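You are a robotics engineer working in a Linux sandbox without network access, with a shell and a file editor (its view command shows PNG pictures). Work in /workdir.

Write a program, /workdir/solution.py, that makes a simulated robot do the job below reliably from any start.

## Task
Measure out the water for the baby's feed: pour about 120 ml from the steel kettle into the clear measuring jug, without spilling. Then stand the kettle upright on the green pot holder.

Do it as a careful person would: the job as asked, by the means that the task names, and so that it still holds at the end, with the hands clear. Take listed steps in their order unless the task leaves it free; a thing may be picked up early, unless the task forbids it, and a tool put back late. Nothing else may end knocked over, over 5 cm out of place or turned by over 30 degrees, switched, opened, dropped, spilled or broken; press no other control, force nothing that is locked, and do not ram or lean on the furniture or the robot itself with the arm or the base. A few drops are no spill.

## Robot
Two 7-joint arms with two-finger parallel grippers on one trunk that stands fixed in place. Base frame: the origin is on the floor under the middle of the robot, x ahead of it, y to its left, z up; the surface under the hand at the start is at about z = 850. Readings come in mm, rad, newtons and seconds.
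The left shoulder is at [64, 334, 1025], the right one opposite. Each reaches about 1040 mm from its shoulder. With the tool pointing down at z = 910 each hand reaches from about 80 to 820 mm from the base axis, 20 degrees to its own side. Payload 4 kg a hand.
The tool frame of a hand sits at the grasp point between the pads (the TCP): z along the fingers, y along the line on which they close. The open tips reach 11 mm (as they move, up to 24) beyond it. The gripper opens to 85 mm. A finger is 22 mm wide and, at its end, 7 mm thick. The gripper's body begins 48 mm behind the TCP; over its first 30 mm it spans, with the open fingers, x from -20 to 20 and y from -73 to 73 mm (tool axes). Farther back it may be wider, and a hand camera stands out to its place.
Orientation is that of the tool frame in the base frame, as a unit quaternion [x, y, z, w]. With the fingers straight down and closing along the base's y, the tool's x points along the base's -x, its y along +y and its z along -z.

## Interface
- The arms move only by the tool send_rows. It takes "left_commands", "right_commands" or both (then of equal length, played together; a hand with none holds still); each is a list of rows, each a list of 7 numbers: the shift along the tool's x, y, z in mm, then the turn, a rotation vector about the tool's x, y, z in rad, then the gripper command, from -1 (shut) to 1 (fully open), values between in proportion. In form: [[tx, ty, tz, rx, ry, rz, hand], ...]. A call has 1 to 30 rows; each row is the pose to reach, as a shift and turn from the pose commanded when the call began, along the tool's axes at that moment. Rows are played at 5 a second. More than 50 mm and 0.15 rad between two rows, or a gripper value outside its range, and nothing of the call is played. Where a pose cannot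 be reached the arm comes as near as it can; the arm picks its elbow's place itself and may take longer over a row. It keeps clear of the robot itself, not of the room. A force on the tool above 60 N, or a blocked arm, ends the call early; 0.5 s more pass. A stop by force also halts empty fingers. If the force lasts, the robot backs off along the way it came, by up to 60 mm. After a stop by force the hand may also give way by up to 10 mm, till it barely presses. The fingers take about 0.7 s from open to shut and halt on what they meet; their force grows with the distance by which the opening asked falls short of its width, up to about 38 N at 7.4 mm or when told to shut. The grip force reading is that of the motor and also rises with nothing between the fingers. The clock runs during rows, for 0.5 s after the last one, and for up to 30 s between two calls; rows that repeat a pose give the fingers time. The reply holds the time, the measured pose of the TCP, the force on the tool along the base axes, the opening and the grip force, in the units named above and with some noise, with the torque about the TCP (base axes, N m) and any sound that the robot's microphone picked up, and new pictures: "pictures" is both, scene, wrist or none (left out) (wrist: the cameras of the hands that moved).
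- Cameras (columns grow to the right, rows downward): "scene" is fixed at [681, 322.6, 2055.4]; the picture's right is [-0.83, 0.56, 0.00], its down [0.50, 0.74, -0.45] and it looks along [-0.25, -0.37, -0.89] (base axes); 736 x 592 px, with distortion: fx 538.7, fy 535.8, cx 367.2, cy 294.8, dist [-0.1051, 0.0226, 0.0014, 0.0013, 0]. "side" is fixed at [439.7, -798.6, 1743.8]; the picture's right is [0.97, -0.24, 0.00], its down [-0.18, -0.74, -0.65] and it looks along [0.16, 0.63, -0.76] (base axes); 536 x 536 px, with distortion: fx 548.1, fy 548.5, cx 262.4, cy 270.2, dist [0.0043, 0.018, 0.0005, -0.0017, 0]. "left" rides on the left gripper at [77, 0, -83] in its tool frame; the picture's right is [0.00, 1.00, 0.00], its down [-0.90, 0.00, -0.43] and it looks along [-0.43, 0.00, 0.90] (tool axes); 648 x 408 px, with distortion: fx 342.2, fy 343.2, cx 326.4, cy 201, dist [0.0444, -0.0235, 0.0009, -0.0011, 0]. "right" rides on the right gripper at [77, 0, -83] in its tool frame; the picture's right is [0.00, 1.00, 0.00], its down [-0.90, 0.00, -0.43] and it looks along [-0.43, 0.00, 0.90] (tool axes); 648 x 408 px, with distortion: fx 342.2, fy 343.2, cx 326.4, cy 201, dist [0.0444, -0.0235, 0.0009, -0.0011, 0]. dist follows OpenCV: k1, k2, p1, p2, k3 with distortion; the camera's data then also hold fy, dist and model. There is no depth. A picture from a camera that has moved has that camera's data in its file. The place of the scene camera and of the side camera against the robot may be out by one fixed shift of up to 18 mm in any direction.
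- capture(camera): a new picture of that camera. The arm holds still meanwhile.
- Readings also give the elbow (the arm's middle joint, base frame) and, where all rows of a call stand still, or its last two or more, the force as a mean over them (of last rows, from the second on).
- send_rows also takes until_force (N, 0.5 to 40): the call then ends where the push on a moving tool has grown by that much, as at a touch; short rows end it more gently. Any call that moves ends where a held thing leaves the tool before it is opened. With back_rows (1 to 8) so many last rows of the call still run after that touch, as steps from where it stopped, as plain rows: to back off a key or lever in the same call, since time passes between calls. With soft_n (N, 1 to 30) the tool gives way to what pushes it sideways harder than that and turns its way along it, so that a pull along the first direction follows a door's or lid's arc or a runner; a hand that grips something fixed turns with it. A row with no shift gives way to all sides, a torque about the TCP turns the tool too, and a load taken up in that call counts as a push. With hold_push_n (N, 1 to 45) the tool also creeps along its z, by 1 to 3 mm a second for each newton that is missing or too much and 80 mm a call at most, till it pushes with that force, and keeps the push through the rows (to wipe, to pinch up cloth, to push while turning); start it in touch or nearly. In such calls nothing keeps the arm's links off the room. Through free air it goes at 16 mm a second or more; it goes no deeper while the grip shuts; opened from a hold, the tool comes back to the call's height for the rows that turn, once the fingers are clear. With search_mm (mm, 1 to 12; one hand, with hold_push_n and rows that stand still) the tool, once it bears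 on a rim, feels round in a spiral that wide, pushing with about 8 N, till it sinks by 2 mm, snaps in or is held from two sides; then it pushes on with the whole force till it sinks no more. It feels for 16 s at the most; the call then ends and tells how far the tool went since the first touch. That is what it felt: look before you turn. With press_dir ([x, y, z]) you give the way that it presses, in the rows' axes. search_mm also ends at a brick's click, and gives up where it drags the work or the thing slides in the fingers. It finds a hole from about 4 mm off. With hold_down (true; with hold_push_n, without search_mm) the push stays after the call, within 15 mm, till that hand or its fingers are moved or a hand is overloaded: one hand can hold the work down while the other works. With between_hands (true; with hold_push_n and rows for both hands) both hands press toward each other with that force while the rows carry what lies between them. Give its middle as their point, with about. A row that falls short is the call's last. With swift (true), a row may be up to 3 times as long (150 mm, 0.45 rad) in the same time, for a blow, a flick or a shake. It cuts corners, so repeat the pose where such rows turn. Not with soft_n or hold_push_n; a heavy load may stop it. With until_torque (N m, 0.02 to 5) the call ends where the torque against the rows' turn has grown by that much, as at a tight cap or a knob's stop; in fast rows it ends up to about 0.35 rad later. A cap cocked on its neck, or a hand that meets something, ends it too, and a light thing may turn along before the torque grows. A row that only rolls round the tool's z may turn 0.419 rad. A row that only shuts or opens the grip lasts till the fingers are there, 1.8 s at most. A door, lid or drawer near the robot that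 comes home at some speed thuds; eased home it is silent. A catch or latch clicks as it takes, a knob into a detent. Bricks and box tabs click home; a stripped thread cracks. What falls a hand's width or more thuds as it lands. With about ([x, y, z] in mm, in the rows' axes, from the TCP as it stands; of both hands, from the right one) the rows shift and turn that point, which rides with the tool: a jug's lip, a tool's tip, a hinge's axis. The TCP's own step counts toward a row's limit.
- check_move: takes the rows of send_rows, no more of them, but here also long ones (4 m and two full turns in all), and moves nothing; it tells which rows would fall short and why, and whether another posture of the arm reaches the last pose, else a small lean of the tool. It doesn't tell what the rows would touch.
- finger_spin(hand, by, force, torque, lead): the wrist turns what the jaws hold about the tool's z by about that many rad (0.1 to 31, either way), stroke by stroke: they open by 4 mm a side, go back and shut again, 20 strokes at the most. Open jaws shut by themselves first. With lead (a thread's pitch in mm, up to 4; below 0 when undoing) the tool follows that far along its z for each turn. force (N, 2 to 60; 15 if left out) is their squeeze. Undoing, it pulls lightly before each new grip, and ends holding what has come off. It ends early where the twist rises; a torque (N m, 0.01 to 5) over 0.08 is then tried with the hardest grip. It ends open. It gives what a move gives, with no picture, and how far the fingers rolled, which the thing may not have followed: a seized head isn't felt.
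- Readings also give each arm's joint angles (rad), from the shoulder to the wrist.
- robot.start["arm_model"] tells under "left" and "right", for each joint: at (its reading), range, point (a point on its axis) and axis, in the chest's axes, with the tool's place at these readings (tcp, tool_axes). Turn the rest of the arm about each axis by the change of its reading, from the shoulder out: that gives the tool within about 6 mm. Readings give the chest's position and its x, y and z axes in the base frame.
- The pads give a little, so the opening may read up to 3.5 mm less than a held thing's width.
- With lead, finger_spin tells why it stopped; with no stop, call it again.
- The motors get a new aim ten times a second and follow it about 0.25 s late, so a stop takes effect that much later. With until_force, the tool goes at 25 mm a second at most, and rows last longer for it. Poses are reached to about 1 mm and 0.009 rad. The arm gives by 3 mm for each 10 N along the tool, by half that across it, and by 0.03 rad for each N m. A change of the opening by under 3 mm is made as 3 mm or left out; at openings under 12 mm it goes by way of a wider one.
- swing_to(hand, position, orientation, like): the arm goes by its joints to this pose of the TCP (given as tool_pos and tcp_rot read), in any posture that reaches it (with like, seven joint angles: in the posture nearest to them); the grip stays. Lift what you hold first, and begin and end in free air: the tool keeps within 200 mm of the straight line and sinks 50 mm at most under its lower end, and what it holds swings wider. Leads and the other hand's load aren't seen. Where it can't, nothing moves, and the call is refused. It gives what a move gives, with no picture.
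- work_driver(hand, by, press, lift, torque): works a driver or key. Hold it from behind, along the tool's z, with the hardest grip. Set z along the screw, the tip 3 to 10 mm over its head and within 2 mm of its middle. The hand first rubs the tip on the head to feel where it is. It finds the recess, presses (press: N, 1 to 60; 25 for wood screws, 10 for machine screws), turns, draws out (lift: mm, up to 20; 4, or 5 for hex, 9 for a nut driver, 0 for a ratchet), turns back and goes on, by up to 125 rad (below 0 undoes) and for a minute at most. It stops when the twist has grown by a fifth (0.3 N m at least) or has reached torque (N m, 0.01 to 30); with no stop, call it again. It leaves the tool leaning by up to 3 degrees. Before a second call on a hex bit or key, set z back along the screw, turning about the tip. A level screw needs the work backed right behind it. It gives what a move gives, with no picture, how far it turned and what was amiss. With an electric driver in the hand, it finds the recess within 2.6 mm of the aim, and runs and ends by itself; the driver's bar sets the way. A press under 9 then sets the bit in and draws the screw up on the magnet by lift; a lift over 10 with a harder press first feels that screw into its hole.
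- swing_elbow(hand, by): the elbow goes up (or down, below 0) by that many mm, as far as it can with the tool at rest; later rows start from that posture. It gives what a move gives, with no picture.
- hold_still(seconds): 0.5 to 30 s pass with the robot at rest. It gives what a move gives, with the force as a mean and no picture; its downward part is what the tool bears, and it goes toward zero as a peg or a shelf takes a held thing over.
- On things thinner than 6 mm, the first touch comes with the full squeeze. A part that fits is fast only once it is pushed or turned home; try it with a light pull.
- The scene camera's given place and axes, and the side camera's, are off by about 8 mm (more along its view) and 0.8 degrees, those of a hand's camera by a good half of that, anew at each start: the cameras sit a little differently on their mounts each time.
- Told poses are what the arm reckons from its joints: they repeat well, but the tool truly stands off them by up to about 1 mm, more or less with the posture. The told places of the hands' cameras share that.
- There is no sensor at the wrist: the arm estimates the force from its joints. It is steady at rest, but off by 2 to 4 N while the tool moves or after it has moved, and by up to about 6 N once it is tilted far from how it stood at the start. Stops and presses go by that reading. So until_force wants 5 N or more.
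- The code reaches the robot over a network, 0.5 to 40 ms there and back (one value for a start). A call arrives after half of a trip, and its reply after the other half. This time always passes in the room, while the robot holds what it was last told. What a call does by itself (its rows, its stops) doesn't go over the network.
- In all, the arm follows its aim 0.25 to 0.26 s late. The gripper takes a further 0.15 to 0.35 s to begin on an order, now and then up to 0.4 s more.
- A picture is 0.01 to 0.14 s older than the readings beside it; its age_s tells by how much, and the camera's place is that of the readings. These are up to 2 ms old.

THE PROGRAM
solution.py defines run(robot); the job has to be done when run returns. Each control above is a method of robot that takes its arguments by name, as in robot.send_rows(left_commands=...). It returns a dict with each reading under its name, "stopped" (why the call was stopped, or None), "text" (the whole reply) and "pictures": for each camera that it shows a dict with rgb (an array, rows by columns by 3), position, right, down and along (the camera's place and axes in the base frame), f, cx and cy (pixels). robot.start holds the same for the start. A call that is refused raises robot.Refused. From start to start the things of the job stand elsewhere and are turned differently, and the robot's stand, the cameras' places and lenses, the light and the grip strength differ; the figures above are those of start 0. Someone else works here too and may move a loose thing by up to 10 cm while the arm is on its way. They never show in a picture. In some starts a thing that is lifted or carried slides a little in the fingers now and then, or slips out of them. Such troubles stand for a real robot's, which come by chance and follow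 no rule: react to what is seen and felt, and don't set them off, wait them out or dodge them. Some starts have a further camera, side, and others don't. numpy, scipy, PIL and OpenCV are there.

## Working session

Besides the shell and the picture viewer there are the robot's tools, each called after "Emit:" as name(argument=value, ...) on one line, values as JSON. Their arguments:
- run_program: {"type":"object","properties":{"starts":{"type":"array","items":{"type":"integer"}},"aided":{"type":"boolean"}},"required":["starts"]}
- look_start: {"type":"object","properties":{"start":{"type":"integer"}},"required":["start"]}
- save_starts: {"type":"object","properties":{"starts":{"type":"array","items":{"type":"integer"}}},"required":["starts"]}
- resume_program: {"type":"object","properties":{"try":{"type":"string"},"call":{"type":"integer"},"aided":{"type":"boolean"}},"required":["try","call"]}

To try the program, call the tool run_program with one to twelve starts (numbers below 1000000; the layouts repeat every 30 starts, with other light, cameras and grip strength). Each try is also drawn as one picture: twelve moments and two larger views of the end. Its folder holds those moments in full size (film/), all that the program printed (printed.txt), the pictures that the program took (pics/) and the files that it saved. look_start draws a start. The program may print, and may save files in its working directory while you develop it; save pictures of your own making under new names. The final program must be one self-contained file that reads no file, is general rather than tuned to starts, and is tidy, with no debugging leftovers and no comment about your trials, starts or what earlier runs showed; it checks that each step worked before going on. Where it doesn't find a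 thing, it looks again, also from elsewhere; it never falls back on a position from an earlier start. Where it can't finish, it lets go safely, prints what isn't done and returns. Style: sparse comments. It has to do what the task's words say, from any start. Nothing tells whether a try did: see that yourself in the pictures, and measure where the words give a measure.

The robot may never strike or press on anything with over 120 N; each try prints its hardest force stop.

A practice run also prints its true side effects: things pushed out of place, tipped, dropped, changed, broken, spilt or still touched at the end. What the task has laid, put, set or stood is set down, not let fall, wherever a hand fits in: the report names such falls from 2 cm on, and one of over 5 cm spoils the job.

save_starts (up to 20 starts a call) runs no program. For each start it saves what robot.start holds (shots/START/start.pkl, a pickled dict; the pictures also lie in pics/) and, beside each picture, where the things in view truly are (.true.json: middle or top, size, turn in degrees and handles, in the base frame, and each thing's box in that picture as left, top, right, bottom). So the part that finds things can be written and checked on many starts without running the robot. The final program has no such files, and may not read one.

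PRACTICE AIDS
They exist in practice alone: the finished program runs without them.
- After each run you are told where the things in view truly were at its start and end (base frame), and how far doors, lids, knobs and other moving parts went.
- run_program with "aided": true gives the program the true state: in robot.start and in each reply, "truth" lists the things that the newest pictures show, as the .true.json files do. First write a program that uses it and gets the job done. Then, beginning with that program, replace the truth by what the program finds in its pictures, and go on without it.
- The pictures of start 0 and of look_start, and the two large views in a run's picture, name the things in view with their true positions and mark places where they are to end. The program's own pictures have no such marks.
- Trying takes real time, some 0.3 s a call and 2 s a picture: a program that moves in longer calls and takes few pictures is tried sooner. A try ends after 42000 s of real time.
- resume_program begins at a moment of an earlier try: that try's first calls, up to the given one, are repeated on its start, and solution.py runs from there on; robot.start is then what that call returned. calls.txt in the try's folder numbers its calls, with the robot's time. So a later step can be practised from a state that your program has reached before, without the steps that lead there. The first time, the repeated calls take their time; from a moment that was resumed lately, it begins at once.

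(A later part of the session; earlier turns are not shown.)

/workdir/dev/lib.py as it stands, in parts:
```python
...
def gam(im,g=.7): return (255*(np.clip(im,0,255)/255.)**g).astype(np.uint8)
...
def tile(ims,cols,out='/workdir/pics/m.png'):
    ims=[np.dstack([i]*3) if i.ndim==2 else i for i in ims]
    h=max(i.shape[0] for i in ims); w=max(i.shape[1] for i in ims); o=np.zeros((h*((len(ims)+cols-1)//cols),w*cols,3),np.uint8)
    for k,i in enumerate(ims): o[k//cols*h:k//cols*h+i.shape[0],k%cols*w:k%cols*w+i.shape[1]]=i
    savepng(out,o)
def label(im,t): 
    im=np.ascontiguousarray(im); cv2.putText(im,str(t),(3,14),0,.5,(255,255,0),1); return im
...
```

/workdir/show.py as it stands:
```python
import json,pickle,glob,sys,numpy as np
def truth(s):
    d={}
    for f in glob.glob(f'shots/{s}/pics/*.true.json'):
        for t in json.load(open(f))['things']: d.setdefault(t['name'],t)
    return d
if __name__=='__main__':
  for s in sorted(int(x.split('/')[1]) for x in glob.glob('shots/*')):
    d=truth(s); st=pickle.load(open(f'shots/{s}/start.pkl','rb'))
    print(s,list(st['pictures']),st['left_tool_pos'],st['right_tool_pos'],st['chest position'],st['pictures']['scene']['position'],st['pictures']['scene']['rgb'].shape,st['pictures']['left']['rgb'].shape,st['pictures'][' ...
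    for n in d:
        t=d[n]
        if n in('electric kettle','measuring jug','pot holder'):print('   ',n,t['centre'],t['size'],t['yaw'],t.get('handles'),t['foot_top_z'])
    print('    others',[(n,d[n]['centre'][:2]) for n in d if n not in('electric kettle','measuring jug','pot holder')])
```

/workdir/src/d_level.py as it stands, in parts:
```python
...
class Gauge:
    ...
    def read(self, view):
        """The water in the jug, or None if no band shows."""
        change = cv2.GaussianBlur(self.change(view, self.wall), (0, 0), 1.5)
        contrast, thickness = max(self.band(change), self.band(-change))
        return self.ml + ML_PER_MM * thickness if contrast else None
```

```bash
cd /workdir; cat src/f_plan*
```

```text
# ---------------------------------------------------------------- handling the kettle

LIP = np.array([-78, 0, 178.0])
KETTLE_CENTRE = np.array([10, 0, 70.0])
KETTLE_WEIGHT = 12.0
GRIP_POINT = np.array([126, 0, 105.0])
KETTLE_BALLS = np.array([[(r - 14) * np.cos(a), (r - 14) * np.sin(a), z, 14] for a in np.arange(12) * 30 * DEG
                         for r, z in ((82, 14), (77, 50), (70, 90), (63, 130), (57, 178))]
                        + [[-68, 0, 170, 10], [100, 0, 172, 22], [122, 0, 130, 18], [110, 0, 40, 18]])
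WEDGED, FLAT = 22 * DEG, 5 * DEG
CARRY_HEIGHT = 180.0
HOLDER_HEIGHT = 12.0
MAX_TILT = 90 * DEG

Hold = namedtuple("Hold", "hand side pitch roll slip", defaults=(WEDGED, np.zeros(6)))


def handle_grip(hold):
    """The tool in the kettle's frame: one finger through the handle, the jaws rolled so that they wedge on it.

    The slip is a shift and a turn from there; jaws that slide up also follow the handle's curve.
    """
    along = np.array([0, hold.side * np.cos(hold.pitch), -np.sin(hold.pitch)])
    square = np.column_stack([np.cross(hold.side * X, along), hold.side * X, along])
    turn = Rotation.from_rotvec(hold.slip[..., 3:] + (FLAT - hold.slip[..., 2:3] / 120) * Y).as_matrix()
    return GRIP_POINT + hold.slip[..., :3], turn @ square @ rot_z(hold.side * (hold.roll - FLAT))


def track(views, tool, hold):
    """The hold with the slip that these views show; each view may be off by a little shift of its own."""
    likely, possible = np.array([(1.5, 7, 9, 5, 2, 2.5), (1.5, 11, 16, 6, 2, 2.5)]) * np.repeat([1, DEG], 3)
    pixels = [np.linalg.norm(view.eye - tool[0]) / view.focal[0] for view in views]
    random = np.random.default_rng(0)

    def slipped(guesses):
        return hold._replace(slip=hold.slip + guesses[..., :6] * likely)

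    def kettle(guesses):
        return compose(tool, inverse(handle_grip(slipped(guesses))))

    def change(guess):
        now, before = placed(kettle(np.array([guess, 0 * guess])), np.array([LIP, (0, 0, 0), GRIP_POINT]))
        return np.linalg.norm(now - before, axis=1).max()

    def matches(guesses, blur):
        outline, poses, shifts = OUTLINES["kettle"], kettle(guesses), np.split(4 * guesses[:, 6:], len(views), 1)
        return np.array([outline.match(view, shifted(poses, shift @ view.axes.T[:2]), round(max(blur / pixel, 1), 1))
                         for view, shift, pixel in zip(views, shifts, pixels)])

    def score(guesses, blur):
        oddness = (guesses ** 2).sum(1) + ((slipped(guesses).slip / possible) ** 2).sum(1)
        return matches(guesses, blur).sum(0) - 0.006 * oddness

    fits = np.zeros((0, 6 + 2 * len(views)))
    for width in (0.5, 1, 1.5, 2) * 3:
        guesses = random.normal(0, 1, (1500, fits.shape[1]))
        guesses[:, 1:4] *= width
        for blur in (4, 3, 3, 2.5, 2, 2, 1.5, 1.5, 1, 1, 1, 1):
            best = guesses[np.argsort(-score(guesses, blur))[:40]]
            guesses = np.concatenate([best, random.multivariate_normal(best[:12].mean(0), 1.3 * np.cov(best.T), 400)])
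        fits = np.vstack([fits, best[0]])
        fit = fits[score(fits, 1).argmax()]
        # A small change is believed at once, a large one only when a long search has found nothing better.
        if len(fits) >= 3 and change(fit) < 4 + 2 * len(fits):
            break
    return slipped(fit) if matches(fit[None], 1).max() > 0.42 and change(fit) > 6 else hold


def pinch_grip(lean):
    """The jaws across the handle, from above or behind: enough to slide the kettle, not to lift it."""
    along, across = np.array([np.sin(lean), 0, -np.cos(lean)]), -np.sign(lean) * Y
    point = np.array([85, 0, 176.0] if lean > -50 * DEG else [122, 0, 120.0])
    return point, np.column_stack([np.cross(across, along), across, along])


def pour_pose(jug, yaw, extra, tilt):
    """The kettle with its lip over the jug, as low as its belly allows."""
    top = CARRY_HEIGHT + LIP[2]
    back = np.interp(tilt / DEG, (0, 25, 60), (50, 28, 20))
    height = np.interp(tilt / DEG, (12, 25, 35, 45, 55, 70), (top, 290, 240, 210, 190, 178))
    frame = rot_z(yaw) @ rot_y(-tilt)
    return standing(jug, min(height + extra, top))[0] + back * heading(yaw) - frame @ LIP, frame


def backed(pose, distance):
    return shifted(pose, -distance * pose[1][..., 2])


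def threaded(grip):
    return abs(grip[1][1, 2]) > 0.5


def approach(kettle, grip, peek=0.0):
    """The tool's way to this grip; with peek = 1 it begins with the kettle in the middle of the camera's view."""
    before = backed(grip, 75)
    clear = shifted(before, 165 * Z) if threaded(grip) else backed(grip, 150)
    centred = np.array([35, 0, 160]) - grip[1] @ (CAMERA_MOUNT[0] + 265 * CAMERA_MOUNT[1][:, 2])
    return [compose(kettle, step) for step in (shifted(clear, peek * (centred - clear[0])), before, grip)]


def raised(tool):
    return shifted(tool, max(COUNTER + 290 - tool[0][2], 0) * Z)


def way_out(tool):
    return [backed(tool, 75), raised(backed(tool, 75))]


# ---------------------------------------------------------------- planning

YAWS = np.arange(24) * 15 * DEG
PITCHES = np.array([12, 22, 32]) * DEG
HAND_CHANGE, HOPELESS = 3, 50

Leg = namedtuple("Leg", "cost choice trail")

# What a hand's camera has to show and should also show, as circles (radius, height), and from where.
Sight = namedtuple("Sight", "needed wanted distances elevations")
CLOSE_UP = {"kettle": Sight([(90, 10), (80, 185)], [], (470, 560), (65, 55, 75, 45)),
            "jug": Sight([(60, 0), (80, 145)], [], (430, 520), (60, 50, 70, 40)),
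            "holder": Sight([(130, 10)], [], (400, 500), (65, 55, 45))}
POURING = Sight([(58, 0), (60, 145)], [(45, 240), (25, 280)], (330, 380, 440), (36, 30, 42, 48))
LANDING = Sight([(110, 10)], [(50, 230)], (520, 600), (50, 42, 58, 34))


def penalty(value, good, bad):
    lack = np.maximum((good - value) / (good - bad), 0)
    return np.where(lack > 1, HOPELESS + lack, lack ** 2)


def strain(hand, trail, grip):
    """The cost of the load on the shoulder, which gives way at about 34 N m."""
    load = (placed(inverse(grip), KETTLE_CENTRE[None])[0], KETTLE_WEIGHT) if grip else ()
    return 2 * penalty(-shoulder_torque(hand, trail, *load).max(-1), -28, -32.5)


def cheapest(options, count=None):
    return sorted((o for o in options if o.cost < HOPELESS), key=lambda o: o.cost)[:count]


class Sweep:
    """The space that an arm and its load take up at these joint angles (t, 7)."""

    def __init__(self, hand, trail, grip=None):
        balls, self.loaded = [arm_balls(hand, trail)], grip is not None
        if self.loaded:
            kettle = compose(forward(hand, trail)[0], inverse(grip))
            balls.append(placed(kettle, KETTLE_BALLS[::2, :3] * [0.5, 0.5, 0.7] + 25 * Z))
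        self.tree = cKDTree(np.concatenate(balls, 1).reshape(-1, 3))

    def gap(self, centres, radii):
        return (self.tree.query(centres, distance_upper_bound=200)[0] - 55 - radii).min(-1)


class Lookouts:
    """The postures from which a hand's camera has this sight of a thing; the first distance and elevation are best."""

    def __init__(self, room, hand, name, sight, place=None):
        foot = standing(room.places[name] if place is None else place)[0]
        circles = np.concatenate([r * heading(YAWS[::3]) + h * Z + foot for r, h in sight.needed + sight.wanted])
        needed, rises = 8 * len(sight.needed), (0.5, 0.25) if sight.wanted else (0.5,)
        distance, elevation, azimuth, roll, rise = np.array(list(product(
            sight.distances, np.array(sight.elevations) * DEG, YAWS, YAWS[::3], rises))).T
        eyes = foot + distance[:, None] * (rot_z(azimuth) @ rot_y(-elevation))[..., 0]
        rays = circles - eyes[:, None]
        dips = -np.arcsin(unit(rays)[..., 2])
        axes = rot_z(azimuth) @ rot_y(-np.pi / 2 - dips.max(1) + rise * np.ptp(dips, axis=1)) @ rot_z(roll + np.pi / 2)
        x, y, z = np.moveaxis(rays @ axes, -1, 0)
        hidden = (np.abs(x) > 0.88 * z) | (np.abs(y) > 0.55 * z) | (y > 0.12 * z) & (np.abs(x) > 0.33 * z)
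        tools = compose((eyes, axes), inverse(CAMERA_MOUNT))
        lines = eyes[:, None] + np.linspace(0.1, 0.75, 8)[:, None] * (foot - eyes)[:, None]
        cost = (3 * penalty(room.clearance(lines, 0, (name, "counter")), 50, -10) + (distance - distance[0]) / 150
                + penalty(-tools[1][:, 2, 2], 0.3, 0.1) + 4 * np.abs(elevation - elevation[0])
                + 8 * hidden[:, :needed].mean(1) + hidden[:, needed:].sum(1) / 6)
        q = postures(hand, tools, (0, 25))
        cost = cost[:, None] + penalty(slack(q), 0.4, 0.1)
        index, q, cost = np.nonzero(cost < 8)[0], q[cost < 8], cost[cost < 8]
        balls = arm_balls(hand, q)
        cost += 3 * penalty(room.clearance(balls, ARM_RADII), 80, 30) + strain(hand, q[:, None], None) / 2
        ranked = np.argsort(cost)
        best = np.concatenate([ranked[azimuth[index[ranked]] == yaw][:20] for yaw in YAWS])
        best = best[cost[best] < HOPELESS]
        self.cost, self.joints, self.azimuth = cost[best], q[best], azimuth[index[best]]
        self.balls, self.lines = balls[best], lines[index[best]]

    def beside(self, other, front=None):
        """Those that keep clear of the other arm, as legs with their azimuth; front is the best side to look from."""
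        cost = (self.cost + 3 * penalty(other.gap(self.balls, ARM_RADII), 70, 25)
                + 3 * penalty(other.gap(self.lines, 0), 30, -20))
        if front is not None:
            cost = cost + penalty(np.cos(self.azimuth - front), 0.9, -0.6) * 3
        return cheapest(map(Leg, cost, self.azimuth, self.joints[:, None]))


def plan_rows(room, hand, options, grip=None, loaded=slice(None), spare=40):
    """Legs for options (cost, choice, poses): the postures in which the arm can follow these poses by rows."""
    options = [o for o in options if o[0] < HOPELESS]
    paths = [path_through([poses[0], *poses], 40, 0.15) for _, _, poses in options]
    if not paths:
        return []
    seeds = postures(hand, tuple(np.array([path[i][0] for path in paths]) for i in (0, 1)))
    index, which = np.nonzero(slack(seeds) > 0.05)
    if not len(index):
        return []
    trail, miss = predict(hand, seeds[index, which], [paths[i] for i in index])
    balls = arm_balls(hand, trail)
    stride = np.abs(np.diff(trail, axis=1)).max((1, 2))
    cost = (2 * penalty(room.clearance(balls, ARM_RADII, ("kettle",)).min(1), spare, -5)
            + 2 * penalty(slack(trail).min(1), 0.4, 0.04) + penalty(-miss, -2, -8) + penalty(-stride, -0.15, -0.4)
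            + penalty(np.abs(trail[..., 5]).min(1), 0.7, 0) + penalty(balls[..., -5, 2].min(1), 1250, 900)
            + np.maximum(strain(hand, trail, None), strain(hand, trail[:, loaded], grip)))
    return cheapest(Leg(c + options[i][0], options[i][1], t) for c, i, t in zip(cost, index, trail))


def plan_swing(room, hand, start, legs, grip=None, detours=0, other=None):
    """The best (cost, leg, joints on the way) from the joints start to the beginning of one of the legs.

    With a grip, the kettle in the hand stays upright at carrying height.
    """
    if not legs:
        return HOPELESS, None, None
    legs = legs * (detours + 1)
    goals = np.array([leg.trail[0] for leg in legs])
    bows = np.random.default_rng(len(legs)).normal(0, 0.45, goals.shape)
    bows[:len(legs) // (detours + 1)] = 0
    t = np.linspace(0, 1, 25)[:, None]
    trail = start + t * (goals - start)[:, None] + np.sin(np.pi * t) * bows[:, None]
    for _ in range(10 if grip else 0):
        foot, frame = compose(forward(hand, trail)[0], inverse(grip))
        error = np.concatenate([(COUNTER + CARRY_HEIGHT - foot) * Z, np.cross(frame[..., 2], Z)], -1)
        trail[:, 1:-1] += least_change(hand, trail, error, slice(2, 5))[:, 1:-1]
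    tool, balls = forward(hand, trail)[0], arm_balls(hand, trail)
    ignore = ("kettle",) if grip or other and other.loaded else ()
    gap = np.minimum(room.clearance(balls, ARM_RADII, ignore), other.gap(balls, ARM_RADII) if other else np.inf)
    strides = np.abs(np.diff(trail, axis=1)).max(2)
    cost = 0.2 * strides.sum(1) + penalty(slack(trail[:, 2:]).min(1), 0.1, 0.02) + np.array([g.cost for g in legs])
    if grip:
        kettle = compose(tool, inverse(grip))
        balls, radii = placed(kettle, KETTLE_BALLS[:, :3]), KETTLE_BALLS[:, 3]
        gap = np.minimum(gap, room.clearance(balls, radii, ignore) + 25)
        gap = np.minimum(gap, other.gap(balls, radii) if other else np.inf)
        cost += penalty(-strides.max(1), -0.2, -0.45) + penalty(kettle[1][:, 1:-1, 2, 2].min(1), 0.9995, 0.998)
    else:
        cost += penalty(-tool[1][:, 2:, 2, 2].max(1), 0.1, -0.1)
    least = np.minimum(np.minimum(gap[:, 0], gap[:, -1]) - 3, 25)
    cost += 5 * (np.maximum(1 - gap[:, 1:] / 80, 0) ** 2 * strides).sum(1) + HOPELESS * (gap.min(1) < least)
    cost += strain(hand, trail[:, 2:], grip) / 2
    return cost.min(), legs[cost.argmin()], trail[cost.argmin()]


def kettle_gap(room, poses, ignore):
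    balls = placed(path_through(poses, 40, 0.15), KETTLE_BALLS[:, :3])
    return room.clearance(balls, KETTLE_BALLS[:, 3], ignore).min()


def pour_options(room):
    """For each way that the kettle may face: (cost, (yaw, extra height), the kettle's poses as it tips)."""
    options = []
    for yaw in YAWS:
        heights = []
        for extra in (0, 25, 50, 75):
            poses = [pour_pose(room.places["jug"], yaw, extra, tilt) for tilt in np.linspace(0, MAX_TILT, 10)]
            cost = 2 * penalty(kettle_gap(room, poses, ("kettle",)), 24, 10) + extra / 80
            heights.append((cost, (yaw, extra), poses))
        options.append(min(heights, key=lambda o: o[0]))
    return options


def pour_legs(room, hold, options, lookouts):
    """Legs that tip the kettle over the jug and leave the other hand a view of it."""
    grips = [handle_grip(hold._replace(roll=roll))
             for roll in np.interp(np.linspace(0, MAX_TILT, 10) / DEG, (35, 55), (hold.roll, FLAT))]
    legs = []
    for leg in plan_rows(room, hold.hand, [(cost, choice, [compose(p, g) for p, g in zip(poses, grips)])
                                           for cost, choice, poses in options], grips[0], spare=60)[:30]:
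        watch = lookouts.beside(Sweep(hold.hand, leg.trail[::3], grips[0]), leg.choice[0] + np.pi)
        legs.append(leg._replace(cost=leg.cost + (watch[0].cost / 2 if watch else HOPELESS)))
    return cheapest(legs)


def take_legs(room, hold, places, peeks=(1, 0.5, 0)):
    """Legs that take hold of the kettle at one of these places and lift it."""
    grip = handle_grip(hold)
    return plan_rows(room, hold.hand, [
        (3 * hold.pitch + 1 - peek, place,
         [*approach(standing(place), grip, peek), compose(standing(place, CARRY_HEIGHT), grip)])
        for place, peek in product(places, peeks)], grip, slice(-1, None))


def landing_legs(room, hold, spots, height):
    """Legs that set the kettle down at one of the spots (cost, place) and take the hand away."""
    grip, options = handle_grip(hold), []
    for cost, place in spots:
        above, down = standing(place, CARRY_HEIGHT), standing(place, height)
        gap = kettle_gap(room, [above, down], ("kettle", "holder", "counter"))
        tools = [compose(above, grip), compose(down, grip)]
        options.append((cost + penalty(gap, 20, -15), place, tools + way_out(tools[1])))
    return plan_rows(room, hold.hand, options, grip, slice(1))


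def holder_legs(room, hold):
    spots = [(0, (*room.places["holder"][:2], yaw)) for yaw in YAWS]
    return landing_legs(room, hold, spots, HOLDER_HEIGHT)


def errands(room, pouring):
    """Each hold that can go on with the job, with the cost of that, its pouring legs and its landing legs."""
    options = pour_options(room) if pouring else None
    for hand in SHOULDER:
        lookouts = Lookouts(room, OTHER[hand], "jug", POURING) if pouring else None
        for hold in (Hold(hand, side, pitch) for side, pitch in product((1, -1), PITCHES)):
            landings = holder_legs(room, hold)[:40]
            pours = pour_legs(room, hold, options, lookouts) if pouring else []
            cost = landings[0].cost if landings else HOPELESS
            if pouring:
                cost = min(cost, HAND_CHANGE) + (pours[0].cost if pours else HOPELESS)
            if cost < HOPELESS:
                yield hold, cost, pours, landings


def plan_grasp(room, pouring):
    """Legs that take the kettle where it stands, with the hold as their choice and what follows counted in."""
    legs = []
    for hold, _, pours, landings in errands(room, pouring):
        grip = handle_grip(hold)
        for take in take_legs(room, hold, [room.places["kettle"]])[:8]:
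            cost, leg, _ = plan_swing(room, hold.hand, take.trail[-1], pours or landings, grip)
            if pours and leg:
                cost += min(plan_swing(room, hold.hand, leg.trail[0], landings, grip)[0], HAND_CHANGE + 1)
            legs.append(Leg(take.cost + cost, hold, take.trail))
    return cheapest(legs)


def free_for_kettle(room, places):
    """The cost of standing the kettle at each of these places (n, 3)."""
    gap = room.clearance(placed(standing(places), KETTLE_BALLS[:, :3]), KETTLE_BALLS[:, 3], ("kettle", "counter"))
    return penalty(gap, 50, 12) + penalty(lookup(room.footing, places), 140, 85)


def ease(room, hold, places):
    """A quick estimate of the cost of holding the kettle at each of these places."""
    grip = handle_grip(hold)
    q = postures(hold.hand, compose(standing(places), grip), (-30, 30))
    gap = room.clearance(arm_balls(hold.hand, q), ARM_RADII, ("kettle",))
    return (2 * penalty(slack(q), 0.5, 0.1) + 2 * penalty(gap, 40, 0) + strain(hold.hand, q[:, :, None], grip)).min(1)


def handy_spots(room, places, costs, pouring):
    """Those places, as (cost, place), from which some hand can take the kettle and go on with the job."""
    costs = costs + free_for_kettle(room, places)
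    places, costs, best = places[costs < HOPELESS], costs[costs < HOPELESS], {}
    for hold, later, _, _ in errands(room, pouring):
        if hold.pitch == PITCHES[1] and len(places):
            estimate = costs + ease(room, hold, places)
            known = {tuple(places[i]): costs[i] for i in np.argsort(estimate)[:120] if estimate[i] < HOPELESS}
            for leg in take_legs(room, hold, known, (0.5,)):
                best[leg.choice] = min(best.get(leg.choice, HOPELESS), known[leg.choice] + leg.cost + later)
    return sorted((cost, place) for place, cost in best.items())


def staging_legs(room, hold, place, pouring):
    """Legs that stand the kettle on the counter near this place: those to handy spots, and those to any."""
    points = GRID[::6, ::6][room.footing[::6, ::6] > 85]
    points = points[np.all([np.linalg.norm(points - s, axis=1) < 920 for s in SHOULDER.values()], 0)]
    places = np.array([(x, y, yaw) for x, y, _ in points for yaw in YAWS]).reshape(-1, 3)
    places = places[free_for_kettle(room, places) < HOPELESS]
    costs = ease(room, hold, places) + apart(places, place) / 400 + np.abs(wrap(places[:, 2] - place[2])) / 4
    any_spots = [(costs[i], places[i]) for i in np.argsort(costs)[:100]]
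    handy = handy_spots(room, places, costs, pouring)[:100]
    return [landing_legs(room, hold, spots, 0) for spots in (handy, any_spots)]


def slide(route):
    """The kettle's poses as it slides and turns from each of these places to the next."""
    return [standing(route[0])] + [standing(a + t * (b - a)) for a, b in zip(route, route[1:])
                                   for t in np.linspace(0, 1, 2 + int(abs(b[2] - a[2]) / 0.3))[1:]]


def tow_routes(start):
    """Ways (cost, places) to slide the kettle. It follows best when turned on the spot or drawn along its handle."""
    for turn in np.arange(-120, 121, 20) * DEG:
        turned = start + turn * Z
        yield abs(turn) / 3, [start, turned]
        for pull, more in product((-140, -70, 70, 140, 210), np.array([-50, 0, 50]) * DEG):
            drawn = turned + pull * heading(turned[2])
            yield (abs(turn) + abs(more)) / 3 + max(pull, -2 * pull) / 250, [start, turned, drawn, drawn + more * Z]
        for distance, aside in product((70, 140, 210), np.array([-70, -35, 0, 35, 70]) * DEG):
            yield 1 + abs(turn) / 3 + distance / 200, [start, turned + distance * heading(bearing(-start) + aside)]


def remoteness(place):
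    """How far the kettle and its handle are from the nearer shoulder."""
    return min(apart(place, s) + apart(place + GRIP_POINT[0] * heading(place[2]), s) for s in SHOULDER.values()) / 2


def plan_tow(room, pouring):
    """Legs that slide the kettle to where it can be lifted, or else nearer; their choice is (hand, grip, route)."""
    start, ignore = room.places["kettle"], ("kettle", "counter")
    gap = min(kettle_gap(room, slide([start, start]), ignore), 30)
    routes = {tuple(route[-1]): (cost + 2 * penalty(kettle_gap(room, slide(route), ignore) - gap, 0, -12), route)
              for cost, route in sorted(tow_routes(start), key=lambda way: -way[0])}
    places, costs = np.array(list(routes)), np.array([cost for cost, _ in routes.values()])
    handy = handy_spots(room, places, costs, pouring)[:120]
    nearer = sorted((cost + remoteness(place) / 40, tuple(place))
                    for cost, place in zip(costs + free_for_kettle(room, places), places)
                    if remoteness(place) < remoteness(start) - 30)
    grips = [(0, pinch_grip(lean * DEG)) for lean in (45, 25, -10, -35)] + [(1, pinch_grip(-65 * DEG))] + [
        (1, handle_grip(Hold(None, side, pitch * DEG, FLAT))) for side, pitch in product((1, -1), (15, 30, 45))]
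    takes = [leg for hand in SHOULDER for extra, grip in grips for leg in plan_rows(
        room, hand, [(extra + 1 - peek, (hand, grip, peek, extra + 1 - peek), approach(standing(start), grip, peek))
                     for peek in (1, 0.5, 0)])[:1]]
    for spots in (handy, nearer):
        legs = []
        for hand, grip, peek, extra in (take.choice for take in cheapest(takes, 8)):
            ways = [(cost, routes[place][1], [compose(p, grip) for p in slide(routes[place][1])])
                    for cost, place in spots]
            legs += plan_rows(room, hand, [
                (cost + extra, (hand, grip, route), approach(standing(start), grip, peek) + tools + way_out(tools[-1]))
                for cost, route, tools in ways])
        if legs:
            break
    return cheapest(legs)
```

```bash
cd /workdir; export OMP_NUM_THREADS=1; python - <<'E'
exec(open('dev/lib.py').read())
d='runs/027_start325/pics/'
ims=[label(gam(cv2.imread(d+n+'.png')[...,::-1]),n) for n in ('384_scene','385_side','387_scene','388_side','399_right','403_scene')]
tile(ims,2)
E
cat runs/027_start325/pics/384_scene.json
```

```text
{"position": [471.9, -257.9, 2134.9], "right": [0.7999, -0.6001, 0.0], "down": [-0.563, -0.7505, -0.346], "along": [0.2076, 0.2768, -0.9382], "f": 585.2, "cx": 367.2, "cy": 294.8, "fy": 582.1, "dist": [-0.1051, 0.0226, 0.0014, 0.0013, 0], "model": "radial", "age_s": 0.105}
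```

View /workdir/pics/m.png

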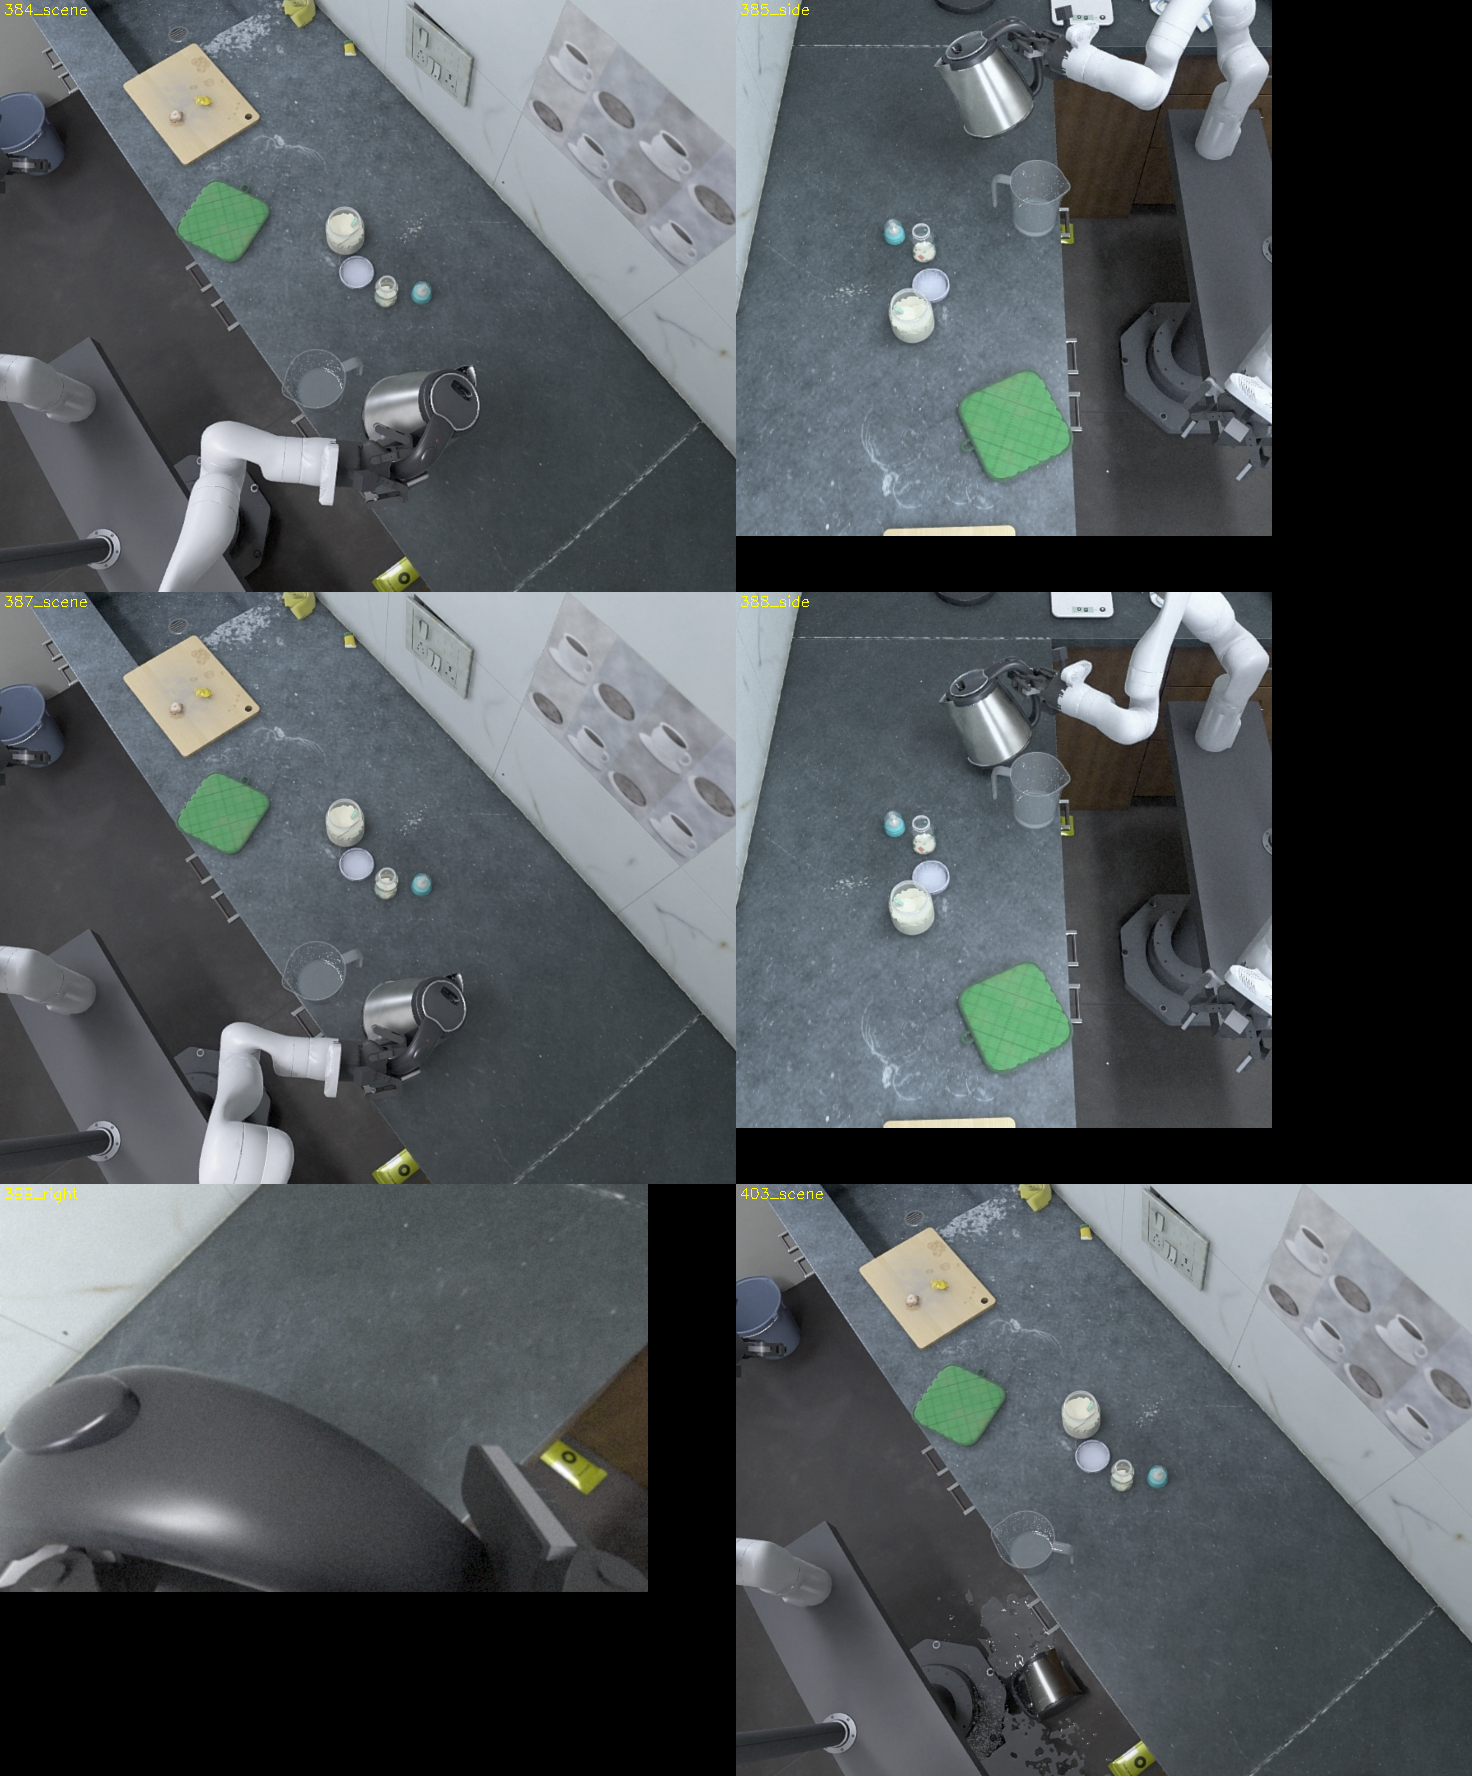

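```bash
cd /workdir; cat src/g_body*; cat dev/aid.py; cat build.sh; cp solution.py /workdir/final_027.py
```

```text
# ---------------------------------------------------------------- driving the robot

OPEN, SHUT = 85.0, 0.0


class Body:
    """The robot, with its latest readings and what each hand was last told."""

    def __init__(self, robot):
        self.robot, self.readings = robot, dict(robot.start)
        self.aim = {hand: self.tool(hand) for hand in SHOULDER}
        self.opening = dict.fromkeys(SHOULDER, OPEN)
        self.fixed = [camera for camera in ("scene", "side") if camera in robot.start["pictures"]]
        self.correction = {hand: hand_correction(robot.start["pictures"][hand], self.tool(hand)) for hand in SHOULDER}
        self.correction.update(scene=np.zeros(6), side=np.zeros(6))

    def tool(self, hand):
        return (np.array(self.readings[hand + "_tool_pos"], float),
                Rotation.from_quat(self.readings[hand + "_tcp_rot"]).as_matrix())

    def joints(self, hand):
        return np.array(self.readings[hand + "_joint angles"], float)

    def gap(self, hand):
        return self.readings[hand + "_finger_gap"]

    def view(self, camera):
        view = View(self.robot.capture(camera=camera)["pictures"][camera], self.correction[camera])
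        if camera in SHOULDER:
            view.mask_fingers(self.tool(camera), self.gap(camera))
        return view

    def fixed_views(self):
        return [self.view(camera) for camera in self.fixed]

    def wait(self, seconds):
        self.readings.update(self.robot.hold_still(seconds=seconds))

    def finish(self, hand, reply, goal):
        """Takes in a reply; returns why the hand did not get to its goal, or None."""
        self.readings.update(reply)
        fault = reply["stopped"] or ("out of reach" if "out of reach" in reply["text"] else None)
        self.aim[hand] = self.tool(hand) if fault else goal
        return "the arm gives way" if np.linalg.norm(self.tool(hand)[0] - self.aim[hand][0]) > 20 else fault

    def rows(self, hand, points, frames, **options):
        for i in range(0, len(points), 30):
            shift, frame = compose(inverse(self.aim[hand]), (points[i:i + 30], frames[i:i + 30]))
            grip = np.full(len(shift), self.opening[hand] / 42.5 - 1)
            rows = np.column_stack([shift, Rotation.from_matrix(frame).as_rotvec(), grip]).tolist()
            try:
                reply = self.robot.send_rows(**{hand + "_commands": rows}, **options)
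            except self.robot.Refused as refusal:
                raise Trouble(f"the {hand} hand's move was refused ({refusal})")
            fault = self.finish(hand, reply, (points[i:i + 30][-1], frames[i:i + 30][-1]))
            if fault:
                return fault

    def try_move(self, hand, *poses, step=25, turn=0.07, **options):
        return self.rows(hand, *path_through([self.aim[hand], *poses], step, turn), **options)

    def move(self, hand, *poses, **options):
        fault = self.try_move(hand, *poses, **options)
        if fault:
            raise Trouble(f"the {hand} hand's move ended early ({fault})")

    def grip(self, hand, opening, rows=4):
        self.opening[hand] = opening
        self.try_move(hand, *[self.aim[hand]] * rows)

    def swing(self, hand, trail, stride):
        """Follows the joint angles of a trail, in hops short enough to keep close to it."""
        done = 0
        while done < len(trail) - 1:
            far = np.abs(trail[done + 2:] - trail[done]).max(1) > stride
            done += 1 + np.r_[far, True].argmax()
            point, frame = forward(hand, trail[done])[0]
            try:
                reply = self.robot.swing_to(hand=hand, position=point.tolist(), like=trail[done].tolist(),
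                                            orientation=Rotation.from_matrix(frame).as_quat().tolist())
            except self.robot.Refused as refusal:
                return str(refusal)
            fault = self.finish(hand, reply, (point, frame))
            if fault or np.abs(self.joints(hand) - trail[done]).max() > 0.5 + 2 * (abs(trail[done, 5]) < 0.2):
                return fault or "the arm took another posture"


import pickle, traceback, time, sys, functools
np.set_printoptions(precision=1, suppress=True, linewidth=170)
LOG=[]; TRUTH={}; CLOCK=[0]; STACK=[]; JOB=[]
NOTES=[]
def say(*a): NOTES.append(' '.join(map(str,('%.1f'%CLOCK[0],'#%d'%(len(LOG)-1),*a))))
class Spy:
    def __init__(s,r):
        s.r=r; s.start=r.start; s.Refused=r.Refused; s.note('start',r.start)
    def note(s,n,r):
        CLOCK[0]=r.get('clock',CLOCK[0])
        for t in r.get('truth',[]):
            o=TRUTH.get(t['name'])
            if o and 'foot_top_z' in t and o['foot_top_z'][0]<864 and t['foot_top_z'][0]<864 and np.hypot(*np.subtract(t['centre'],o['centre'])[:2])>8: say('MOVED',t['name'],o['centre'],o['yaw'],t['centre'],t['yaw'],n)
            TRUTH[t['name']]=t
        c=dict(r)
        if 'pictures' in r and n!='start':
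            c['pictures']={k:{**p,'rgb':cv2.imencode(*(('.png',np.asarray(p['rgb'])) if k in OTHER else ('.jpg',np.asarray(p['rgb']),[1,93])))[1].tobytes()} for k,p in r['pictures'].items()}
        if JOB: c['job']=dict(hold=tuple(JOB[0].hold) if JOB[0].hold else None,aim=dict(JOB[0].body.aim),places=dict(JOB[0].room.places),corr={k:v.copy() for k,v in JOB[0].body.correction.items()})
        if r.get('stopped'): say('STOP',n,r['stopped'][:150])
        LOG.append(['/'.join(STACK),n,c,dict(TRUTH)]); return r
    def __getattr__(s,n):
        def call(**k):
            try: return s.note(n,getattr(s.r,n)(**k))
            except s.r.Refused as e: say('REFUSED',n,str(e)[:200]); raise
        return call
def AID(name):
    n,d={'kettle':('electric kettle',27.5),'jug':('measuring jug',14.5),'holder':('pot holder',0)}[name]
    t=TRUTH.get(n)
    if t: a=t['yaw']*DEG; return np.r_[np.array(t['centre'][:2])-(d*heading(a)[:2] if d else 9.5*heading(a+np.pi/2)[:2]),a]
def show_place(name,p):
    t=AID(name); o='%s %s %.0f'%(name,np.round(p[:2]),wrap(p[2])/DEG)
    if t is not None: d=p-t; d[2]=(wrap(4*d[2])/4 if name=='holder' else wrap(d[2]))/DEG; o+=' err %s'%d.round()
    return o
from scipy.optimize import least_squares
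def true_pose(T):
    k=T['electric kettle']; A=[(27.5,0,96.5),(123.2,0,105)]; B=[k['centre'],k['handles'][0]]
    for n,p in(('kettle switch',(106.5,.3,188.3)),('kettle lid',(.2,.3,185.3))):
        if n in T: A.append(p); B.append(T[n]['centre'])
    A,B=np.array(A,float),np.array(B,float)
    def f(x):
        R=Rotation.from_euler('ZYX',x[3:]).as_matrix()
        return np.r_[(x[:3]+A@R.T-B).ravel(),(np.arccos(R[2,2])/DEG-k['tilt'])*.7,wrap(x[3]-k['yaw']*DEG)/DEG*.7*np.cos(x[4]),x[5]*2]
    x=least_squares(f,np.r_[B[0],k['yaw']*DEG,-k['tilt']*DEG,0.01]).x
    return x[:3],Rotation.from_euler('ZYX',x[3:]).as_matrix()
def state(e,t):
    d=compose(inverse(e),t); P=np.array([LIP,[0,0,0],GRIP_POINT]); w=(placed(t,P)-placed(e,P))@rot_z(place_of(e)[2])
    return ('rot %s lip %s foot %s'%((Rotation.from_matrix(d[1]).as_rotvec()/DEG).round().astype(int),*w[:2].round().astype(int))).replace('  ',' ')
def hook(owner,name,after=None,loud=False):
    f=owner[name] if isinstance(owner,dict) else getattr(owner,name)
    def g(*a,**k):
        STACK.append(name); t=time.process_time()
        if loud: say('>',name,*[x for x in a if isinstance(x,(str,int,float))])
        try: r=f(*a,**k)
        finally: STACK.pop()
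        if after:
            try: after(r,time.process_time()-t,*a,**k)
            except Exception as e: say('hook',name,repr(e))
        return r
    if isinstance(owner,dict): owner[name]=g
    else: setattr(owner,name,g)
def _track(r,dt,views,tool,hold):
    j=JOB[0]; T={}
    for x in LOG[-len(views):]: T.update({t['name']:t for t in x[2].get('truth',[])})
    k=compose(tool,inverse(handle_grip(r)))
    o='  track%s tilt %.1f gap %.1f slip %s'%(' ' if r is hold else '*',j.tilt()/DEG,j.body.gap(j.hold.hand),(r.slip/np.repeat([1,DEG],3)).round().astype(int))
    if 'electric kettle' in T: o+=' | true '+state(k,true_pose(T))
    say(o,'%.1fs'%dt)
G=globals()
hook(G,'track',_track)
hook(G,'find',lambda r,dt,v,name,*a,**k:say('  find',STACK[-1],v.rgb.shape[1],'%.2f'%r[1],show_place(name,r[0]),'%.1fs'%dt))
hook(G,'fixed_correction',lambda r,dt,v,s:say('  correction',len(s),r[:3],r[3:]/DEG))
for n in 'plan_grasp plan_tow'.split(): hook(G,n,lambda r,dt,*a,n=n:say(' ',n,len(r),'%.1f %.1fs'%(r[0].cost if r else 99,dt)))
for n in 'orient take_kettle tow_kettle pour put_aside put_on_holder land back_off give_up search seek_flow sip reach'.split(): hook(Job,n,loud=True)
for n in 'overview locate marks spot refit watch rest withdraw holder_moved set_up_gauge'.split(): hook(Job,n)
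hook(Job,'travel',lambda r,dt,j,h,legs:say('  travel',STACK[-1] if STACK else '',h,len(legs),r and ('%.1f'%r.cost,r.choice[:3] if isinstance(r.choice,Hold) else r.choice if r.choice is None or np.isscalar(r.choice) else [np.round(x,2).tolist() for x in r.choice if not isinstance(x,str) and not(isinstance(x,tuple) and len(x)==2)]),'%.1fs'%dt))
hook(Body,'swing',lambda r,dt,b,h,*a:r and say('  SWING',h,r))
hook(Body,'grip',lambda r,dt,b,h,o,*a:o==SHUT and say('  shut',b.gap(h),b.readings[h+'_grip_force']))
hook(Gauge,'read',lambda r,dt,*a:say('  READ %.0f ml at %.1f'%(-1 if r is None else r,JOB[0].tilt()/DEG if JOB[0].hold else 0)))
hook(Gauge,'dazzled',lambda r,dt,*a:say('  dazzled',r))
hook(G,'jug_as_seen',lambda r,dt,v,p:say('  as seen %.2f'%r[1],(r[0][0]-standing(p)[0]).round(),show_place('jug',p)))
hook(Job,'release',lambda r,dt,j:say('  released; tool z',JOB[0].body.readings['left_tool_pos'][2],JOB[0].body.readings['right_tool_pos'][2]))
hook(Gauge,'speckle',lambda r,dt,*a:say('  speckle %.3f'%r))
hook(Job,'__init__',lambda r,dt,j,*a:JOB.append(j))
hook(G,'attempt',lambda r,dt,*a:r and say('TROUBLE',r))
_run=run
def run(robot):
    try: _run(Spy(robot))
    except Exception: traceback.print_exc(file=sys.stdout)
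    say('calls',len(LOG),'cpu %.0f'%time.process_time())
    open('notes.txt','w').write('\n'.join(NOTES)+'\n')
    pickle.dump(LOG,open('log.pkl','wb'))
cd /workdir; cat src/[a-y]_*.py "$@" > solution.py
```

```bash
cd /workdir; cat src/a_geom*
```

```text
"""Pour 120 ml from the kettle into the measuring jug, then stand the kettle on the pot holder.

Lengths are in mm and angles in rad. A pose is a pair (position, rotation matrix) in the base frame.
"""
from collections import namedtuple
from itertools import product

import cv2
import numpy as np
from scipy import ndimage
from scipy.spatial import cKDTree
from scipy.spatial.transform import Rotation

TARGET_ML = 120
COUNTER = 850.0
DEG = np.pi / 180
X, Y, Z = np.eye(3)
OTHER = {"left": "right", "right": "left"}


class Trouble(Exception):
    """A step could not be done or did not work."""


# ---------------------------------------------------------------- geometry

def unit(v):
    return v / (np.linalg.norm(v, axis=-1, keepdims=True) + 1e-12)


def wrap(a):
    return (a + np.pi) % (2 * np.pi) - np.pi


def rot_z(a):
    c, s, o = np.cos(a), np.sin(a), np.zeros(np.shape(a))
    return np.stack([c, -s, o, s, c, o, o, o, o + 1], -1).reshape(*np.shape(a), 3, 3)


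def rot_y(a):
    c, s, o = np.cos(a), np.sin(a), np.zeros(np.shape(a))
    return np.stack([c, o, s, o, o + 1, o, -s, o, c], -1).reshape(*np.shape(a), 3, 3)


def heading(a):
    return rot_z(a)[..., 0]


def bearing(v):
    return np.arctan2(v[..., 1], v[..., 0])


def apart(a, b):
    return np.linalg.norm(np.subtract(a, b)[..., :2], axis=-1)


def placed(pose, points):
    """Points (m, 3) of a frame, for one pose or an array of poses."""
    return pose[0][..., None, :] + points @ np.swapaxes(pose[1], -1, -2)


def compose(a, b):
    return a[0] + (a[1] @ b[0][..., None])[..., 0], a[1] @ b[1]


def inverse(pose):
    back = np.swapaxes(pose[1], -1, -2)
    return -(back @ pose[0][..., None])[..., 0], back


def shifted(pose, by):
    return pose[0] + by, pose[1]


def standing(place, height=0.0):
    """The pose of an upright thing at place = (x, y, yaw)."""
    place = np.asarray(place, float)
    return place * [1, 1, 0] + (COUNTER + height) * Z, rot_z(place[..., 2])


def place_of(pose):
    return np.r_[pose[0][:2], bearing(pose[1][:, 1]) - np.pi / 2]


def path_through(poses, step=25.0, turn=0.07):
    """Evenly spaced poses along straight legs, without the first."""
    points, frames = [], []
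    for (p0, r0), (p1, r1) in zip(poses, poses[1:]):
        spin = Rotation.from_matrix(r0.T @ r1).as_rotvec()
        n = int(max(np.linalg.norm(p1 - p0) / step, np.linalg.norm(spin) / turn)) + 1
        t = np.arange(1, n + 1)[:, None] / n
        points.append(p0 + t * (p1 - p0))
        frames.append(r0 @ Rotation.from_rotvec(t * spin).as_matrix())
    return np.concatenate(points), np.concatenate(frames)


# ---------------------------------------------------------------- the arms

UPPER_ARM, FOREARM, HAND = 420.8, 314.3, 309.5
SHOULDER = {"left": np.array([60, 330, 1024.8]), "right": np.array([60, -330, 1024.8])}
JOINT_SIGN = {"left": np.array([-1, 1, 1, 1, 1, 1, 1]), "right": np.array([1, 1, -1, 1, -1, 1, -1])}
JOINT_MAX = np.array([3.054, 2.199, 3.054, 2.53, 3.054, 2.042, 3.054])
JOINT_MIN = np.where(np.arange(7) == 3, 0.035, -JOINT_MAX)
HAND_BALLS = np.array([[0, -36, 2, 16], [0, 36, 2, 16], [0, -48, -48, 22], [0, 48, -48, 22], [0, 0, -70, 34],
                       [0, 0, -115, 42], [0, 0, -165, 46], [0, 0, -215, 47], [0, 0, -262, 48],
                       [74, 0, -88, 30], [55, -25, -165, 28], [55, 25, -165, 28]], float)
ARM_RADII = np.r_[HAND_BALLS[:, 3], [50] * 5, [55] * 5]
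CAMERA_MOUNT = (np.array([77, 0, -83.0]), np.array([[0, 1, 0], [-0.903, 0, -0.43], [-0.43, 0, 0.903]]).T)


def forward(hand, q):
    """The tool's pose, and a point on and the direction of each joint's axis."""
    a = q * JOINT_SIGN[hand]
    point = np.broadcast_to(SHOULDER[hand], a.shape[:-1] + (3,))
    frame, points, axes = np.eye(3), [], []
    for i, (link, aside) in enumerate(zip((0, UPPER_ARM, 0, FOREARM, 0, HAND, 0), (0, 11.8, 0, -12.8, 0, 0, 0))):
        frame = frame @ (rot_y if i % 2 else rot_z)(a[..., i])
        points.append(point)
        axes.append(frame[..., 2 - i % 2] * JOINT_SIGN[hand][i])
        point = point + link * frame[..., 2] + aside * np.sign(SHOULDER[hand][1]) * frame[..., 1]
    return (point, frame * [-1, -1, 1]), np.stack(points, -2), np.stack(axes, -2)


def postures(hand, pose, swivels=(-40, -15, 15, 40)):
    """Joint angles (n, k, 7) for n poses: each swivel of the elbow, both ways of shoulder and wrist."""
    swivel, shoulder, wrist = np.array(list(product(np.array(swivels) * DEG, (1, -1), (1, -1)))).T
    reach = (pose[0] - HAND * pose[1][..., 2] - SHOULDER[hand])[:, None]
    line = unit(reach)
    length = np.clip(np.linalg.norm(reach, axis=-1, keepdims=True), 150, UPPER_ARM + FOREARM - 0.01)
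    along = (UPPER_ARM ** 2 - FOREARM ** 2 + length ** 2) / (2 * length)
    up = unit(Z - line * line[..., 2:])
    out = np.cross(up, line) * np.sign(SHOULDER[hand][1])
    across = np.cos(swivel)[:, None] * up + np.sin(swivel)[:, None] * out
    elbow = along * line + np.sqrt(UPPER_ARM ** 2 - along ** 2) * across
    a1 = bearing(elbow * shoulder[:, None])
    a2 = shoulder * np.arccos(np.clip(elbow[..., 2] / UPPER_ARM, -1, 1))
    frame = rot_z(a1) @ rot_y(a2)
    fore = (unit(line * length - elbow)[..., None, :] @ frame)[..., 0, :]
    a3, a4 = bearing(fore), np.arccos(np.clip(fore[..., 2], -1, 1))
    rest = np.swapaxes(frame @ rot_z(a3) @ rot_y(a4), -1, -2) @ (pose[1] * [-1, -1, 1])[:, None]
    a5 = bearing(rest[..., 2] * wrist[:, None])
    a6 = wrist * np.arccos(np.clip(rest[..., 2, 2], -1, 1))
    a7 = np.arctan2(wrist * rest[..., 2, 1], -wrist * rest[..., 2, 0])
    return np.stack([a1, a2, a3, a4, a5, a6, a7], -1) * JOINT_SIGN[hand]


def slack(q):
    """Distance to the nearest joint limit; the stretched elbow counts a little earlier."""
    return np.minimum(q - JOINT_MIN - 0.1 * (np.arange(7) == 3), JOINT_MAX - q).min(-1)


def least_change(hand, q, error, rows=slice(None)):
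    """The smallest change of the joints that makes up for these parts of the tool's error (shift, turn)."""
    (tcp, _), origins, axes = forward(hand, q)
    jac = np.concatenate([np.cross(axes, tcp[..., None, :] - origins) / 500, axes], -1)[..., rows]
    gram = np.swapaxes(jac, -1, -2) @ jac + 2e-4 * np.eye(jac.shape[-1])
    error = (error / [500, 500, 500, 1, 1, 1])[..., rows, None]
    return np.clip((jac @ np.linalg.solve(gram, error))[..., 0], -0.25, 0.25)


def predict(hand, q, paths):
    """The joints (n, t, 7) that rows along these paths lead to, and how far they fall short."""
    steps = max(len(p) for p, _ in paths)
    points, frames = (np.array([path[i][np.minimum(np.arange(steps), len(path[i]) - 1)] for path in paths])
                      for i in (0, 1))
    q = np.broadcast_to(q, (len(paths), 7))
    trail, miss = [], np.zeros(len(paths))
    for t in range(steps):
        for _ in range(3):
            tcp, frame = forward(hand, q)[0]
            error = np.concatenate([points[:, t] - tcp, np.cross(frame, frames[:, t], axis=1).sum(-1) / 2], -1)
            q = q + least_change(hand, q, error)
        miss = np.maximum(miss, np.linalg.norm(error * [1, 1, 1, 300, 300, 300], axis=1))
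        trail.append(q)
    return np.stack(trail, 1), miss


def arm_balls(hand, q):
    pose, joints, _ = forward(hand, q)
    shoulder, elbow, wrist = (joints[..., i:i + 1, :] for i in (0, 3, 5))
    t = np.arange(5)[:, None] / 5
    return np.concatenate([placed(pose, HAND_BALLS[:, :3]), wrist + t * (elbow - wrist),
                           elbow + t * (shoulder - elbow)], -2)


def shoulder_torque(hand, q, centre=None, weight=0.0):
    """What the shoulder bears (N m), with a weight (N) at this point of the tool's frame."""
    pose, joints, axes = forward(hand, q)
    shoulder, elbow, wrist = (joints[..., i, :] for i in (0, 3, 5))
    moment = 49.2 * (elbow - shoulder) + 29.8 * (wrist - elbow) + 10.3 * (pose[0] - wrist)
    if weight:
        moment = moment + weight * (pose[0] + pose[1] @ centre - shoulder)
    return np.abs(np.cross(moment, axes[..., 1, :])[..., 2]) / 1000
```

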